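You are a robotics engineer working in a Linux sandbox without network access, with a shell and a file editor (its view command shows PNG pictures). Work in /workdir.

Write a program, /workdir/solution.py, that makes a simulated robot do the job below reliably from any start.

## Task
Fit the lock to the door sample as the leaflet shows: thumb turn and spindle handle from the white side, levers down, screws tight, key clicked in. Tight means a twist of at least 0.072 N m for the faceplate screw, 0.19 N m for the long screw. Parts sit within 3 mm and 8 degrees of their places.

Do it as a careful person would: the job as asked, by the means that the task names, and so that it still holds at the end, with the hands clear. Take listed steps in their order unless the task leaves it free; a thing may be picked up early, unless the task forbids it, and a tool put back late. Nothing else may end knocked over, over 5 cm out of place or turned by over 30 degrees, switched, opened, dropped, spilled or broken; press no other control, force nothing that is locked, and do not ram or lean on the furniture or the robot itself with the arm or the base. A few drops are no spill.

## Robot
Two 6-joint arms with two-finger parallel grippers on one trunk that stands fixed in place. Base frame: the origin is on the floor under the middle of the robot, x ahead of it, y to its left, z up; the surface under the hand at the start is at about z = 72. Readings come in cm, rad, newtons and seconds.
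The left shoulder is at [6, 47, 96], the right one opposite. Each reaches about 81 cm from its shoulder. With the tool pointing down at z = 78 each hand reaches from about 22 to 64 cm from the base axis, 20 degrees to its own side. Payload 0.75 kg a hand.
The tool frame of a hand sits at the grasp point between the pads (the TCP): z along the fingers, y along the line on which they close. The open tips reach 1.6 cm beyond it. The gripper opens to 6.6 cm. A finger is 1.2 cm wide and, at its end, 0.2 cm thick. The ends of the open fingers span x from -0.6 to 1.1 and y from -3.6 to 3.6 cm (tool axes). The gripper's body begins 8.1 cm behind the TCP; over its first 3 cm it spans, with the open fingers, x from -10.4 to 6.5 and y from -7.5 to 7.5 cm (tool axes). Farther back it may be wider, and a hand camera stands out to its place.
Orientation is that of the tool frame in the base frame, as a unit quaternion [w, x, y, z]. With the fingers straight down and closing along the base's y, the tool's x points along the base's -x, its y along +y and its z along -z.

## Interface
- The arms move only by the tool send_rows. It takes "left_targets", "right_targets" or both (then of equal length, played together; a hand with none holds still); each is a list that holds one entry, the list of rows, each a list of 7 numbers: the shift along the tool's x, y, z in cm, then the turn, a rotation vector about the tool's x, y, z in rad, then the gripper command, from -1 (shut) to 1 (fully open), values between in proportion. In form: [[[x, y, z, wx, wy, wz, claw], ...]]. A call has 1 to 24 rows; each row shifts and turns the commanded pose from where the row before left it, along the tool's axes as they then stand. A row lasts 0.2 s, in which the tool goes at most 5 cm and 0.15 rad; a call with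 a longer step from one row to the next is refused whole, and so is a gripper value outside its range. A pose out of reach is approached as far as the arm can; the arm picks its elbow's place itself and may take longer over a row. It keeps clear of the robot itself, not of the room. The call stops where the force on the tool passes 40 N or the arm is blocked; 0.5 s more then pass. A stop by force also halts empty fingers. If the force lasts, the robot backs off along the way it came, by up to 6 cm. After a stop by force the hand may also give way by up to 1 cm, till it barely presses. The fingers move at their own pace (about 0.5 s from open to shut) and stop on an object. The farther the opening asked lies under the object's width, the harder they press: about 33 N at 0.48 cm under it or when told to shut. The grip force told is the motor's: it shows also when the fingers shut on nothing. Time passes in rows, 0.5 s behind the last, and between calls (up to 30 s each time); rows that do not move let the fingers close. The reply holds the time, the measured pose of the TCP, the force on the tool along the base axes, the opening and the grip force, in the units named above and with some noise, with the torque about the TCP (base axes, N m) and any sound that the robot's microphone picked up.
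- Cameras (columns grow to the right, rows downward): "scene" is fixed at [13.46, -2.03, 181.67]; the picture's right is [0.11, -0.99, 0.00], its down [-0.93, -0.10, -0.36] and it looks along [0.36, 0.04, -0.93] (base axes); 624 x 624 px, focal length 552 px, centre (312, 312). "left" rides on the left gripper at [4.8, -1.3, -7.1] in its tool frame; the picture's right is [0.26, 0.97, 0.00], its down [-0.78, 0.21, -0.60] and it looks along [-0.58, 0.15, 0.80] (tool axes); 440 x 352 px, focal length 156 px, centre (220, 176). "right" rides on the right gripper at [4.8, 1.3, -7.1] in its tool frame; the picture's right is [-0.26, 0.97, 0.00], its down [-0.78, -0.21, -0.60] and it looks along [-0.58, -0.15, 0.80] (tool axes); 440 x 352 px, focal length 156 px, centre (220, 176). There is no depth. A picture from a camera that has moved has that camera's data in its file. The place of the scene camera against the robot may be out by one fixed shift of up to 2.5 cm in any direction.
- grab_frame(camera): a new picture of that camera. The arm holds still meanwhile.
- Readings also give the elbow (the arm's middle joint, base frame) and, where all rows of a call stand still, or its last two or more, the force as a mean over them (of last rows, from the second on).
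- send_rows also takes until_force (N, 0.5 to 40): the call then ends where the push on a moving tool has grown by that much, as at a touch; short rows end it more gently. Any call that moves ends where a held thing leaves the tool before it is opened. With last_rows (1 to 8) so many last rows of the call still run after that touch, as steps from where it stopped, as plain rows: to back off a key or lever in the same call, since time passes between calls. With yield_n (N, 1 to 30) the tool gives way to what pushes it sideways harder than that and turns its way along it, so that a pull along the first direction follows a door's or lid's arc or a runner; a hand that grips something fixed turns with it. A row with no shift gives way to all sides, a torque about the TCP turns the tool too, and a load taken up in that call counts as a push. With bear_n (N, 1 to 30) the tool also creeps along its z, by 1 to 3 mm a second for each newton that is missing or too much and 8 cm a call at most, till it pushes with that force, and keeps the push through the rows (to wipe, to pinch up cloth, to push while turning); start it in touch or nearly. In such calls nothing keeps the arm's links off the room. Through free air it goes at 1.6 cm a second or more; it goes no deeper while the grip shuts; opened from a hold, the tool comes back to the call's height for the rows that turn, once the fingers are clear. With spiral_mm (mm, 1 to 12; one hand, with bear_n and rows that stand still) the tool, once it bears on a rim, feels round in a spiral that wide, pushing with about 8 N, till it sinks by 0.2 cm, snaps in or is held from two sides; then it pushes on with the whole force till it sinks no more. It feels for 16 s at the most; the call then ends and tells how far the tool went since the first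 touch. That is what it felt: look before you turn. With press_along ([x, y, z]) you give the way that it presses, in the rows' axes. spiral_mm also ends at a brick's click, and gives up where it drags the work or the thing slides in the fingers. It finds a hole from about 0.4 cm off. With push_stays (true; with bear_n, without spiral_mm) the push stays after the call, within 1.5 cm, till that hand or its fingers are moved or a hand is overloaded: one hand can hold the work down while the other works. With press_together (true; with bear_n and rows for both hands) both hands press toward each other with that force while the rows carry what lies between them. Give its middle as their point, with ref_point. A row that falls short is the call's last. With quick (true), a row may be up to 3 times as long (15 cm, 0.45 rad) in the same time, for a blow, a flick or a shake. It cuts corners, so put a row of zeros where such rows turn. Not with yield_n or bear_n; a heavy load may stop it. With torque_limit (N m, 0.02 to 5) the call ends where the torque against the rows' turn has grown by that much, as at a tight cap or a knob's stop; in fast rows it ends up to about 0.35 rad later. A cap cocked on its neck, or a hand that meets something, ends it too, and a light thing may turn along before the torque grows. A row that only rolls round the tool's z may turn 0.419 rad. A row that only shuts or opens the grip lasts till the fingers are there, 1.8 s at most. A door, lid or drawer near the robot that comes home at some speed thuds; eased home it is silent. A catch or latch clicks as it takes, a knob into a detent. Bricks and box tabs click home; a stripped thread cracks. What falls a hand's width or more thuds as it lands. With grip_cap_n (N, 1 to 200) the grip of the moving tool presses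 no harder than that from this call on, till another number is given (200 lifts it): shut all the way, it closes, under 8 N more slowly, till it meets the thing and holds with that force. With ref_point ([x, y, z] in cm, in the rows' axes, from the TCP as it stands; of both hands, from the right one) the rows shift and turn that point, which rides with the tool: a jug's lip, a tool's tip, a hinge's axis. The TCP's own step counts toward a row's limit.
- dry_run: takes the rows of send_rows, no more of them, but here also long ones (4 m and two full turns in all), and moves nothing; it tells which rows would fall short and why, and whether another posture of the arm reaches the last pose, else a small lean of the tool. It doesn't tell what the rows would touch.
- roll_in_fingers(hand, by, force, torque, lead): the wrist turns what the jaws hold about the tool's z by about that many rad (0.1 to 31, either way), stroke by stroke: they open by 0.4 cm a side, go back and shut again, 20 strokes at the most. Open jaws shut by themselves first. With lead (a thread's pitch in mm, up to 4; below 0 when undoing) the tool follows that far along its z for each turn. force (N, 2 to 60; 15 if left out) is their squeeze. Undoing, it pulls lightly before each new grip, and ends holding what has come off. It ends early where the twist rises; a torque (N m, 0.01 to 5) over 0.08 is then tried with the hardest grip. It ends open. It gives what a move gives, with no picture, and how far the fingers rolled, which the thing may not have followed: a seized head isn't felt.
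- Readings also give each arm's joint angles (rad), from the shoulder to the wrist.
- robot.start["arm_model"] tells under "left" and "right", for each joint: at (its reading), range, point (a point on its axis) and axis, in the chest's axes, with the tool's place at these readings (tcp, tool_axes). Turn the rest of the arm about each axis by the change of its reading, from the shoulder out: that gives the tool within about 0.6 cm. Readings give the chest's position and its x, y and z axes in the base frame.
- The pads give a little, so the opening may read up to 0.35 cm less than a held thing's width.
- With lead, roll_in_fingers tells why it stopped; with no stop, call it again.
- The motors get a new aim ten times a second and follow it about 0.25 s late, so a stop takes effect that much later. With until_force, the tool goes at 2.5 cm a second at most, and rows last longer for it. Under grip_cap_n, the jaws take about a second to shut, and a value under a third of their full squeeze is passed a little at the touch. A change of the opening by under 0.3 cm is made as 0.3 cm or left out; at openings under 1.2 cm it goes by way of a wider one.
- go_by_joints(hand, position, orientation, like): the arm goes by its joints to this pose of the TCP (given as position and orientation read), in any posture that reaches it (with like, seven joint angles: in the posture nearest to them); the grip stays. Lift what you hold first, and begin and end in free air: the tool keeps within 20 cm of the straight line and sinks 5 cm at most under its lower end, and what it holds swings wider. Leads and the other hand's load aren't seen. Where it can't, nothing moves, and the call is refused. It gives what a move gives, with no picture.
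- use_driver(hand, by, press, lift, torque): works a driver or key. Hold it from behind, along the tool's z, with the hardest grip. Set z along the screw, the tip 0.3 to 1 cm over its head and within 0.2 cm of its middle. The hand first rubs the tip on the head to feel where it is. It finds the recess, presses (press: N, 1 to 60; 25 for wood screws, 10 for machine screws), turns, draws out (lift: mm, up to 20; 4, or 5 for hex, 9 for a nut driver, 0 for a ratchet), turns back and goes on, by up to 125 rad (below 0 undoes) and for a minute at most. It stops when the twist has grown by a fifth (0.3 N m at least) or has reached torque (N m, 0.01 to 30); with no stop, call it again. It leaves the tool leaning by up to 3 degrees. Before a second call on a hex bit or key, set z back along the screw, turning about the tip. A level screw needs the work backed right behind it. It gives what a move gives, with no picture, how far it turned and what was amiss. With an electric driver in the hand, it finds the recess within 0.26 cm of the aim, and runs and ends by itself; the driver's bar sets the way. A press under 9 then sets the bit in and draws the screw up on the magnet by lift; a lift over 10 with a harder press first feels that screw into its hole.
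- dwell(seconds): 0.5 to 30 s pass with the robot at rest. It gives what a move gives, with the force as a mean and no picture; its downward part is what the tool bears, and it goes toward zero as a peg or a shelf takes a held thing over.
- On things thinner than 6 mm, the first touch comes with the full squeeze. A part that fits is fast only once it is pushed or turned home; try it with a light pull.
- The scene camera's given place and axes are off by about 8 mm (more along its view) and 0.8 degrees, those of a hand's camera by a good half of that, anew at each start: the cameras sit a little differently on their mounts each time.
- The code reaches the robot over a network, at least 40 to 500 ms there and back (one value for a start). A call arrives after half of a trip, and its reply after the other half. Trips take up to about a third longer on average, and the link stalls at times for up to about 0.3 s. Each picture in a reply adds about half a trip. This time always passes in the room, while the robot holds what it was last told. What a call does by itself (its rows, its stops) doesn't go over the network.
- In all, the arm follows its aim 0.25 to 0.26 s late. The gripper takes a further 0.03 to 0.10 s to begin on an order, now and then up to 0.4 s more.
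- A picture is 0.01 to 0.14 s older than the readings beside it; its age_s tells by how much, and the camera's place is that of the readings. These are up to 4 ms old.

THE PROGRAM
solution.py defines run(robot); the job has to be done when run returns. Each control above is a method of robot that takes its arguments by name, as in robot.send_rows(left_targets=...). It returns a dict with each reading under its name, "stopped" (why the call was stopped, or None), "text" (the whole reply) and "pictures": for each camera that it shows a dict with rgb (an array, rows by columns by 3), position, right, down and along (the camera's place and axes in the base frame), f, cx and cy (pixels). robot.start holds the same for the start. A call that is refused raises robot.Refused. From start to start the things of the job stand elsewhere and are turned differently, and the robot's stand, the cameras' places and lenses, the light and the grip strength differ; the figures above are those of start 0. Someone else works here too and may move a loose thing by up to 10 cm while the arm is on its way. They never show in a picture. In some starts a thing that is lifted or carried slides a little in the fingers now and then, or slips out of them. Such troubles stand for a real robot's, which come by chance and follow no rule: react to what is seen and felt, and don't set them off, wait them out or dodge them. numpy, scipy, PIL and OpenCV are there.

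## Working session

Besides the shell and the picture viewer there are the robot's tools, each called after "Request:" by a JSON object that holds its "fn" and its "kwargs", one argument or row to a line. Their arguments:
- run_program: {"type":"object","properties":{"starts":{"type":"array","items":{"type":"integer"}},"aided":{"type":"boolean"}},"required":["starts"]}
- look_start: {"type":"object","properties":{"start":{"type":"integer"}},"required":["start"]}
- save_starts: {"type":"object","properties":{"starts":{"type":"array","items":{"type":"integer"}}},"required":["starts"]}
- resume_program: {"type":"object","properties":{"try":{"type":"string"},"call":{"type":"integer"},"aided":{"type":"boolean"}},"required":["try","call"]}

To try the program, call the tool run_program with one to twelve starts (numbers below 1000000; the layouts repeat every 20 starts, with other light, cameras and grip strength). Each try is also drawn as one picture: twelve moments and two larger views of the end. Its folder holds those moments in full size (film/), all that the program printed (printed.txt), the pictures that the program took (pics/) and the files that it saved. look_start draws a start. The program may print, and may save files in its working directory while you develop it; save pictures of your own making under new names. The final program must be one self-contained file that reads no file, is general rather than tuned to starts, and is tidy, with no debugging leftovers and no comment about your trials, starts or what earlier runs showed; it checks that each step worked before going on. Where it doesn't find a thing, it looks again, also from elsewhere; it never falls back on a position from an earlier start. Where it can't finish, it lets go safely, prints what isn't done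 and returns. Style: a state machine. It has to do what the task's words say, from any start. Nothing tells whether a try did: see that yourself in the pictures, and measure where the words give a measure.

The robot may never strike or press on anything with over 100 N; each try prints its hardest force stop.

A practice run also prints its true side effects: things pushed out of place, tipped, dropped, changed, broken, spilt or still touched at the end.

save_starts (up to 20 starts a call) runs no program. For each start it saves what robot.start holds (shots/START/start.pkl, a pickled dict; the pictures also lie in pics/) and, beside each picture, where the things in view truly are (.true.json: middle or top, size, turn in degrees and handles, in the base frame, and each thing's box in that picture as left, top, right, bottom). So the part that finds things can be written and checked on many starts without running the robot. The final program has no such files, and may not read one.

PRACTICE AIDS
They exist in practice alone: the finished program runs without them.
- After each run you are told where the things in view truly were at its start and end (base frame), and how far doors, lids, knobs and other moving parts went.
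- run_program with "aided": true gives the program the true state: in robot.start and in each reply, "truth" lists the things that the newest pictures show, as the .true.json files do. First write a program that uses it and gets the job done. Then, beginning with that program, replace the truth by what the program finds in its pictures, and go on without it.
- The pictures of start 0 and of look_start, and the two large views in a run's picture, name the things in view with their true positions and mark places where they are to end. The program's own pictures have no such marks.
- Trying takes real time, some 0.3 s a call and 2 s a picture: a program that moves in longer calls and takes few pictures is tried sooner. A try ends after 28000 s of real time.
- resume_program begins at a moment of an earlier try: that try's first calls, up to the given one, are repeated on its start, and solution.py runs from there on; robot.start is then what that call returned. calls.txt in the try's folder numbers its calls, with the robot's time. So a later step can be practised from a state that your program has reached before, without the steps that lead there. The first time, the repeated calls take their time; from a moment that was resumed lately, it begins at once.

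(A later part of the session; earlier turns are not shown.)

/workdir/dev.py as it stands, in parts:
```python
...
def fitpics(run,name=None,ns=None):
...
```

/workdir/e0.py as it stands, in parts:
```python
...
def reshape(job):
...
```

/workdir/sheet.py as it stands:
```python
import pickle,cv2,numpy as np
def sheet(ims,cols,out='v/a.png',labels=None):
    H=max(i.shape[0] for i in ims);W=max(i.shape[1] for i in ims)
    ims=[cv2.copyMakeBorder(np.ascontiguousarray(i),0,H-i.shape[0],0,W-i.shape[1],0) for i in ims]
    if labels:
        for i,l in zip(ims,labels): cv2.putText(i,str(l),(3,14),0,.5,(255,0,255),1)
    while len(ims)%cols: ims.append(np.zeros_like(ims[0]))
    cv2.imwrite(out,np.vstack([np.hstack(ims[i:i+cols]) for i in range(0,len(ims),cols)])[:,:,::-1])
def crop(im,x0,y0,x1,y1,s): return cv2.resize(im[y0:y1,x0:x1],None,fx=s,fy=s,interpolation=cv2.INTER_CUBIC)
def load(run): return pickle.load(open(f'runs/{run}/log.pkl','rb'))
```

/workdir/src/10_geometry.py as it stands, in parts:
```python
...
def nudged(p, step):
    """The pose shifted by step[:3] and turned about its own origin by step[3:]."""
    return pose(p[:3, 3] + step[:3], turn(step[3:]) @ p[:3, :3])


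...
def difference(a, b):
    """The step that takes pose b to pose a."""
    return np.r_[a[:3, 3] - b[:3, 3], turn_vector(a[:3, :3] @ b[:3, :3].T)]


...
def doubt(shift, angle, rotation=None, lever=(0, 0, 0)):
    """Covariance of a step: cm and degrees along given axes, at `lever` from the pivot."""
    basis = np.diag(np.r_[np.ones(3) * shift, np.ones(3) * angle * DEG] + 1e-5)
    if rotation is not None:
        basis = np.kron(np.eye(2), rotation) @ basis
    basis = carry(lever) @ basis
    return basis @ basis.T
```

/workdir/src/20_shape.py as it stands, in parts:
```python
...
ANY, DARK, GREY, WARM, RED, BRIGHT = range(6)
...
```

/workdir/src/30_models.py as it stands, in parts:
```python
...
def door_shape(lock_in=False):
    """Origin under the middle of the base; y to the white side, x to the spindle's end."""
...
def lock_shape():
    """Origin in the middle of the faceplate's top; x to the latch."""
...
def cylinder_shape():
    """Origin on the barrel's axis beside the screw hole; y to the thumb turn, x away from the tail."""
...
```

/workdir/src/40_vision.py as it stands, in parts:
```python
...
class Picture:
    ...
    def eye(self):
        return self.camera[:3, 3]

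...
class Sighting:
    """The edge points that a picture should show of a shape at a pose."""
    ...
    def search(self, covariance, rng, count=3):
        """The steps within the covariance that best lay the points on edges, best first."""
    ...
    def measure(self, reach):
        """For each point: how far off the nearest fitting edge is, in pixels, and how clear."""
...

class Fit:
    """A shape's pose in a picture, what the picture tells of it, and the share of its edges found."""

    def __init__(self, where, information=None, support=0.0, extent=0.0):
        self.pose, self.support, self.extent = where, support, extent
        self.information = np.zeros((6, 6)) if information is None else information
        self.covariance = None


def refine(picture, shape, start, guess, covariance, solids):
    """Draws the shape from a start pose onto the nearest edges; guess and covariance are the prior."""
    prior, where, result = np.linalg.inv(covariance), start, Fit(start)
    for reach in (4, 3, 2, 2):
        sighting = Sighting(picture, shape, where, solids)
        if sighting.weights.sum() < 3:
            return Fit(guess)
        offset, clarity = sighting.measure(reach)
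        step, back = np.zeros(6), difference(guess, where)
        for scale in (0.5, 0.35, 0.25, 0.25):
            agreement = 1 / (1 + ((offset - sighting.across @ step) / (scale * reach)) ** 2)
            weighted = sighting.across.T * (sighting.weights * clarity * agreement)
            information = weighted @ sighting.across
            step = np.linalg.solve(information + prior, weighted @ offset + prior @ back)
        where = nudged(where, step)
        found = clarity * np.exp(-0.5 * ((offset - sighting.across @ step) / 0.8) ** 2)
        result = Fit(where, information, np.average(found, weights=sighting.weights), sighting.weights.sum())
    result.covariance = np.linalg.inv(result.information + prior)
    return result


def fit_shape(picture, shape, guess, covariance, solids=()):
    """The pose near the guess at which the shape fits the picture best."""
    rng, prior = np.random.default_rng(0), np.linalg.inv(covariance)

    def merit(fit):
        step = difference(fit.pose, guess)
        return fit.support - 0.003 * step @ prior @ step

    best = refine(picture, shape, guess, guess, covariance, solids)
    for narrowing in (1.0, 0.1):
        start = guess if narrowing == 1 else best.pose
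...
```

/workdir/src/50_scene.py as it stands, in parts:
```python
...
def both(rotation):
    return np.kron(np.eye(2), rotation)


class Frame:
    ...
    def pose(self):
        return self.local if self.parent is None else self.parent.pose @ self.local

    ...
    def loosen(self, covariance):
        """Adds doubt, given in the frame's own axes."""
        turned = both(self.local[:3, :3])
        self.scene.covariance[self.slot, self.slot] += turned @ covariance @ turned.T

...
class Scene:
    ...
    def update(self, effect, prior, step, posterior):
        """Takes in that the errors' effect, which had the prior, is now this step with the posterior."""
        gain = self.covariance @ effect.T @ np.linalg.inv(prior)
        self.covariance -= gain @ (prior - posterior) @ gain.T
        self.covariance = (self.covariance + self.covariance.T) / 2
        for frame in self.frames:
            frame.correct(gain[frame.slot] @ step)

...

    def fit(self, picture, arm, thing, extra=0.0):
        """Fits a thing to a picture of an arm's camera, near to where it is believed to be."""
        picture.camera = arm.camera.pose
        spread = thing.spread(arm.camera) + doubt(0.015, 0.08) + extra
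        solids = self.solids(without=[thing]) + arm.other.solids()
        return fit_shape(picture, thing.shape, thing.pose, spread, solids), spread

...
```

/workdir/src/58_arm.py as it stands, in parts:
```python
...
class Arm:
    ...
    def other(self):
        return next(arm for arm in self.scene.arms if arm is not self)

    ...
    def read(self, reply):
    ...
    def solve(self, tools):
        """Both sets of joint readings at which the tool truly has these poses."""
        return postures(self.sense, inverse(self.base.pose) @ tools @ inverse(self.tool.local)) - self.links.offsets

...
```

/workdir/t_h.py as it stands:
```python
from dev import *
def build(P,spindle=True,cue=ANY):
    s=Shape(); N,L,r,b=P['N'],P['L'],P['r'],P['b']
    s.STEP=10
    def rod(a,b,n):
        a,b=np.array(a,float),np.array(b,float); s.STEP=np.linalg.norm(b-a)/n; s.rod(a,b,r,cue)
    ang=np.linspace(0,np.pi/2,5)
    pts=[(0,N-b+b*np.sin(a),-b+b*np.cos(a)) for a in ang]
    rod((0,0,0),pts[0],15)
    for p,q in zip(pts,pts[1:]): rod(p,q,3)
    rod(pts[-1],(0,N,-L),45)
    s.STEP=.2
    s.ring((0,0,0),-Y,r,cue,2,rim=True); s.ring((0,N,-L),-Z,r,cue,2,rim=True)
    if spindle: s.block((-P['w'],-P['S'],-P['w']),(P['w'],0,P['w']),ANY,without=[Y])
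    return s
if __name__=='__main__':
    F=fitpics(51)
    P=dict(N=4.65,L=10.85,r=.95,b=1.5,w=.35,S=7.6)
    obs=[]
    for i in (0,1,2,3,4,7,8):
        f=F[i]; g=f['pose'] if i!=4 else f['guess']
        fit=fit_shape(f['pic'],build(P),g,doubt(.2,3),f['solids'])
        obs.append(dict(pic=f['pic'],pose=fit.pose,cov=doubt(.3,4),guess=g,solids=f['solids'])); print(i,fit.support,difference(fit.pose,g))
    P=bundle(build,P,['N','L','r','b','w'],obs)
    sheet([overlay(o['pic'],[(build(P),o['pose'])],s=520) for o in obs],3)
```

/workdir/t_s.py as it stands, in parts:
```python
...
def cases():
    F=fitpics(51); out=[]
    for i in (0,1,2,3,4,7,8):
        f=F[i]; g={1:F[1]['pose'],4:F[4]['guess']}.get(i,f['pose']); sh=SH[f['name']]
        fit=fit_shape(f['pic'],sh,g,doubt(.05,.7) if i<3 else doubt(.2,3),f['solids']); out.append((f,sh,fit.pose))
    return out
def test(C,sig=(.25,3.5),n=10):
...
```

View /workdir/v/a.png

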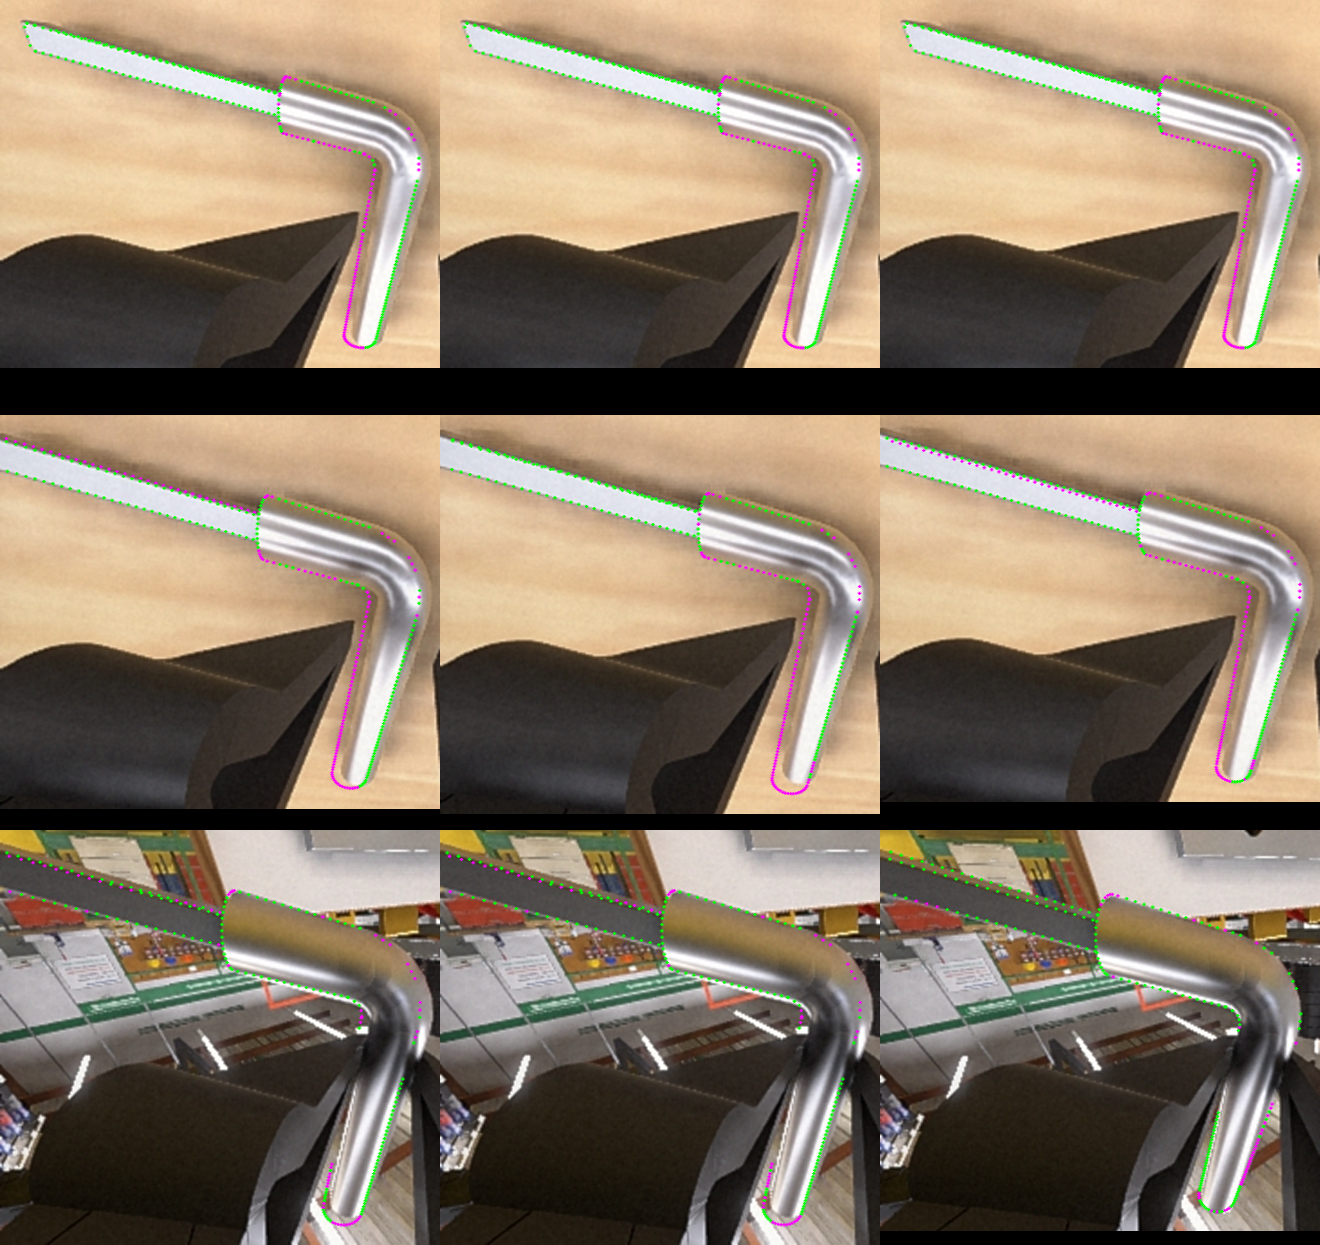

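```bash
cd /workdir && cp -r src old/src_051 && python3 - <<'E'
s=open('src/40_vision.py').read()
a=s.index('class Fit:')
s=s[:a]+'''class Fit:
    """Where each picture shows a shape, how surely, and the share of its edges that they show there."""

    def __init__(self, poses, covariance, support=0.0, extent=0.0):
        self.poses, self.covariance, self.support, self.extent = poses, covariance, support, extent

    def steps(self, guess):
        return np.concatenate([difference(where, guess) for where in self.poses])


class Fitting:
    """The search for a shape in pictures of one moment. Each has its own pose of the shape, as its
    camera may be off; the covariance of the steps from the guess to these poses ties them together."""

    def __init__(self, pictures, solids, shape, guess, covariance):
        self.pictures, self.solids, self.shape, self.guess = pictures, solids, shape, guess
        self.start, self.prior = Fit([guess] * len(pictures), covariance), np.linalg.inv(covariance)
        self.rng = np.random.default_rng(0)

    def sighting(self, fit, i):
        return Sighting(self.pictures[i], self.shape, fit.poses[i], self.solids[i])

    def merit(self, fit):
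        step = fit.steps(self.guess)
        return fit.support - 0.003 * step @ self.prior @ step / len(self.pictures)

    def refine(self, fit, step, used):
        """Moves a fit by a step and draws it onto the nearest edges of the pictures that are used."""
        for reach in (4, 3, 2, 2):
            fit = Fit([nudged(*pair) for pair in zip(fit.poses, step.reshape(-1, 6))], fit.covariance)
            sightings = [(i, self.sighting(fit, i)) for i in used]
            sightings = [(i, sighting) for i, sighting in sightings if sighting.weights.sum() > 3]
            if not sightings:
                return self.start
            offset, clarity = np.hstack([sighting.measure(reach) for _, sighting in sightings])
            weights = np.hstack([sighting.weights for _, sighting in sightings])
            across = np.vstack([np.kron(np.eye(len(fit.poses))[i], sighting.across) for i, sighting in sightings])
            step, back = 0 * step, -fit.steps(self.guess)
            for scale in (0.5, 0.35, 0.25, 0.25):
                agreement = 1 / (1 + ((offset - across @ step) / (scale * reach)) ** 2)
                weighted = across.T * (weights * clarity * agreement)
                covariance = np.linalg.inv(weighted @ across + self.prior)
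                step = covariance @ (weighted @ offset + self.prior @ back)
        found = clarity * np.exp(-0.5 * ((offset - across @ step) / 0.8) ** 2)
        return Fit([nudged(*pair) for pair in zip(fit.poses, step.reshape(-1, 6))], covariance,
                   np.average(found, weights=weights), weights.sum())

    def leads(self, fit, i, covariance, count):
        """Steps from a fit, within the covariance, that lay the shape on edges of one picture."""
        sighting, own = self.sighting(fit, i), slice(6 * i, 6 * i + 6)
        if sighting.weights.sum() <= 3:
            return []
        steps = sighting.search(covariance[own, own], self.rng, count)
        return steps @ np.linalg.solve(covariance[own, own], covariance[own])

    def best(self):
        every, still = range(len(self.pictures)), np.zeros(len(self.prior))
        fits = [self.refine(self.start, still, every)]
        for i in every:
            for step in self.leads(self.start, i, self.start.covariance, 3):
                fit = self.refine(self.start, step, [i])
                for j in set(every) - {i}:
                    fit = self.refine(fit, next(iter(self.leads(fit, j, 2 * fit.covariance, 1)), still), every)
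                fits.append(fit)
        best = max(fits, key=self.merit)
        for i in every:
            if np.abs(self.sighting(best, i).across @ difference(best.poses[i], self.guess)).max(initial=0) > 6:
                fits += [self.refine(best, step, every) for step in self.leads(best, i, 0.1 * self.start.covariance, 3)]
        return max(fits, key=self.merit)
'''
open('src/40_vision.py','w').write(s)
s=open('src/50_scene.py').read()
a=s.index('    def fit(self, picture')
s=s[:a]+'''    def fit(self, views, thing, extra=np.zeros((6, 6))):
        """Fits a thing to the arms' pictures near to where it is believed to be; returns also the prior."""
        effect = np.vstack([thing.effect(arm.camera) for arm in views])
        spread = (effect @ self.covariance @ effect.T + np.kron(np.eye(len(views)), doubt(0.015, 0.08))
                  + np.tile(extra, (len(views), len(views))))
        for arm, picture in views.items():
            picture.camera = arm.camera.pose
        solids = [self.solids(without=[thing]) + arm.other.solids() for arm in views]
        return Fitting(list(views.values()), solids, thing.shape, thing.pose, spread).best(), effect, spread

    def sight(self, views, thing):
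        """Learns from a picture of one arm or both where a thing is, also if it has shifted;
        tells whether they showed it."""
        fit, effect, spread = self.fit(views, thing)
        if thing.play is not None and fit.support < 0.85:
            turned = both(thing.pose[:3, :3])
            shift, _, wider = self.fit(views, thing, turned @ thing.play @ turned.T)
            if shift.support > max(fit.support + 0.07, thing.shape.LEAST):
                thing.loosen(thing.play)
                fit, spread = shift, wider
        seen = fit.support >= thing.shape.LEAST and fit.extent >= 8
        if seen:
            self.update(effect, spread, fit.steps(thing.pose), fit.covariance)
        return seen
'''
open('src/50_scene.py','w').write(s)
s=open('dev.py').read()
s+='''
def fit_shape(picture,shape,guess,cov,solids=()):
    f=Fitting([picture],[solids],shape,guess,cov).best(); f.pose=f.poses[0]; return f
'''
open('dev.py','w').write(s)
E
python3 - <<'E'
from t_s import *
import t_h
F=fitpics(51); P=dict(N=4.65,L=10.85,r=.94,b=1.38,w=.36,S=7.6)
TT=pickle.load(open('v/cases.pkl','rb'))
for cue in (ANY,DARK):
    sh=t_h.build(P,cue=cue); sh.marks[:,15]=ANY
    test([(F[i],sh,T) for i,T in zip((0,1,2,3,4,7,8),TT)][:6])
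E
```

```text
10/10 0.66(0.00) | 0/10 0.00(0.69) | 4/10 0.62(0.62) | 10/10 0.83(0.00) | 0/10 0.00(0.77) | 10/10 0.84(0.00)
3/10 0.53(0.52) | 0/10 0.00(0.64) | 0/10 0.00(0.60) | 10/10 0.84(0.00) | 0/10 0.00(0.69) | 6/10 0.75(0.76)
```

```bash
cd /workdir && python3 - <<'E'
from t_s import *
import t_h
F=fitpics(51); P=dict(N=4.65,L=10.85,r=.94,b=1.38,w=.36,S=7.6)
TT=pickle.load(open('v/cases.pkl','rb'))
def grey(r):
    sh=t_h.build({**P,'r':r},cue=GREY); return sh
def mix():
    a=t_h.build(P); b=grey(.72); b.solids=[]; a.rods[:,14]*=1; b.rods[:,14]*=.5; a.rods=np.vstack([a.rods,b.rods]); a.solids=[(f,h*[.75,.75,1] if r else h,r) for f,h,r in a.solids]; return a
rng=np.random.default_rng(0)
for name,sh in (('any',t_h.build(P)),('grey.8',grey(.8)),('grey.7',grey(.7)),('mix',mix())):
    out=[]
    for i in range(3):
        f=F[i]; T=TT[i]; cov=doubt([.5,.5,.15],[.5,.5,3]); E=[]
        for k in range(8):
            fit=fit_shape(f['pic'],sh,nudged(T,np.linalg.cholesky(cov)@rng.normal(size=6)),cov); d=difference(fit.pose,T); E.append([np.linalg.norm(d[:2]),abs(d[2]),np.degrees(abs(d[5])),fit.support])
        out.append(str(np.max(E,0)[:3].round(2))+' %.2f'%np.min(E,0)[3])
    print(name,*out)
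E
```

```text
any [0.01 0.02 0.09] 0.65 [0.01 0.03 0.11] 0.57 [0.02 0.07 0.17] 0.62
grey.8 [0.17 0.24 0.29] 0.40 [0.23 0.31 0.29] 0.41 [0.06 0.22 0.21] 0.41
grey.7 [0.24 0.16 0.6 ] 0.40 [0.1  0.11 0.98] 0.40 [0.2  0.42 0.39] 0.36
mix [0.02 0.04 0.11] 0.54 [0.02 0.04 0.15] 0.51 [0.02 0.07 0.11] 0.54
```

```bash
cd /workdir && python3 - <<'E'
from dev import *
SH={'cylinder':cylinder_shape(),'lock':lock_shape(),'door sample':door_shape()}
for run in (44,48):
  for f in fitpics(run)[::2]:
    if f['name'] not in SH: continue
    sh=SH[f['name']] if not(run==48 and f['name']=='door sample') else door_shape(True)
    fit=fit_shape(f['pic'],sh,f['guess'],f['spread'],f['solids']); d=difference(fit.pose,f['pose'])
    print(run,f['n'],f['arm'][0],f['name'][:4],'%.2f->%.2f'%(f['support'],fit.support),d[:3].round(2),np.degrees(d[3:]).round(1))
E
```

```text
44 2 l door 0.81->0.80 [-0.    0.01  0.  ] [ 0.  0. -0.]
44 4 r door 0.88->0.88 [-0. -0. -0.] [-0.  0.  0.]
44 6 r door 0.84->0.83 [ 0.01  0.   -0.  ] [ 0. -0. -0.]
44 8 l door 0.82->0.80 [ 0.    0.01 -0.  ] [ 0.  0. -0.]
44 10 r door 0.86->0.85 [-0.  0.  0.] [0. 0. 0.]
44 12 l lock 0.82->0.80 [-0.   -0.   -0.01] [ 0. -0.  0.]
44 14 l lock 0.72->0.69 [-0.  0.  0.] [-0. -0. -0.]
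44 16 l lock 0.71->0.68 [0. 0. 0.] [-0.  0. -0.]
44 18 r lock 0.80->0.78 [ 0. -0.  0.] [-0. -0.  0.]
44 20 l lock 0.71->0.69 [0. 0. 0.] [ 0. -0. -0.]
44 22 l cyli 0.61->0.58 [-0.01  0.    0.  ] [-0. -0. -0.]
44 24 l cyli 0.56->0.54 [ 0.01 -0.    0.  ] [-0.3 -0.1  0.4]
44 26 r door 0.86->0.85 [0.01 0.   0.  ] [ 0. -0.  0.]
44 28 l door 0.80->0.79 [ 0.   -0.01  0.  ] [-0. -0. -0.]
44 30 r door 0.83->0.82 [ 0.  0. -0.] [ 0. -0.  0.]
44 32 l door 0.72->0.70 [-0.   -0.01  0.01] [-0.  0.  0.]
48 0 l cyli 0.72->0.68 [ 0.02 -0.03 -0.04] [-0.1  0.  -0.1]
48 2 l cyli 0.65->0.59 [0.02 0.01 0.02] [ 0.  -0.   0.1]
48 4 l cyli 0.64->0.61 [ 0.   -0.01 -0.01] [-0.  -0.   0.1]
48 6 l cyli 0.64->0.61 [0. 0. 0.] [-0.  -0.1  0. ]
48 8 r cyli 0.61->0.62 [-0.   -0.01 -0.01] [ 0.   0.1 -0. ]
48 10 l cyli 0.67->0.63 [ 0. -0.  0.] [ 0.  -0.1  0.2]
48 12 r cyli 0.63->0.63 [ 0.   -0.02 -0.02] [ 0.1  0.5 -0.1]
48 14 l cyli 0.64->0.61 [ 0. -0.  0.] [-0. -0.  0.]
48 16 r cyli 0.68->0.66 [-0.   -0.01 -0.02] [ 0.   0.2 -0. ]
48 18 l cyli 0.66->0.64 [ 0.01 -0.02 -0.01] [-0.3 -0.2  0.1]
48 20 r cyli 0.68->0.67 [ 0.   -0.04 -0.05] [ 0.1  1.1 -0.2]
48 22 l cyli 0.66->0.62 [ 0. -0.  0.] [ 0.  -0.1  0. ]
48 24 r cyli 0.70->0.68 [-0.   -0.   -0.01] [-0.   0.2 -0. ]
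48 26 l cyli 0.65->0.64 [ 0.01 -0.03 -0.02] [-0.6 -0.1  0. ]
48 28 r cyli 0.66->0.66 [-0.   -0.01 -0.01] [-0.   0.3 -0.1]
48 30 l cyli 0.66->0.62 [ 0. -0. -0.] [ 0.  -0.1  0.1]
48 32 r cyli 0.68->0.68 [-0.   -0.01 -0.01] [ 0.   0.3 -0. ]
48 34 l cyli 0.67->0.65 [ 0.06 -0.3  -0.15] [-0.7 -2.2 -0.1]
48 36 r cyli 0.67->0.66 [ 0.   -0.01 -0.02] [ 0.1  0.6 -0.1]
```

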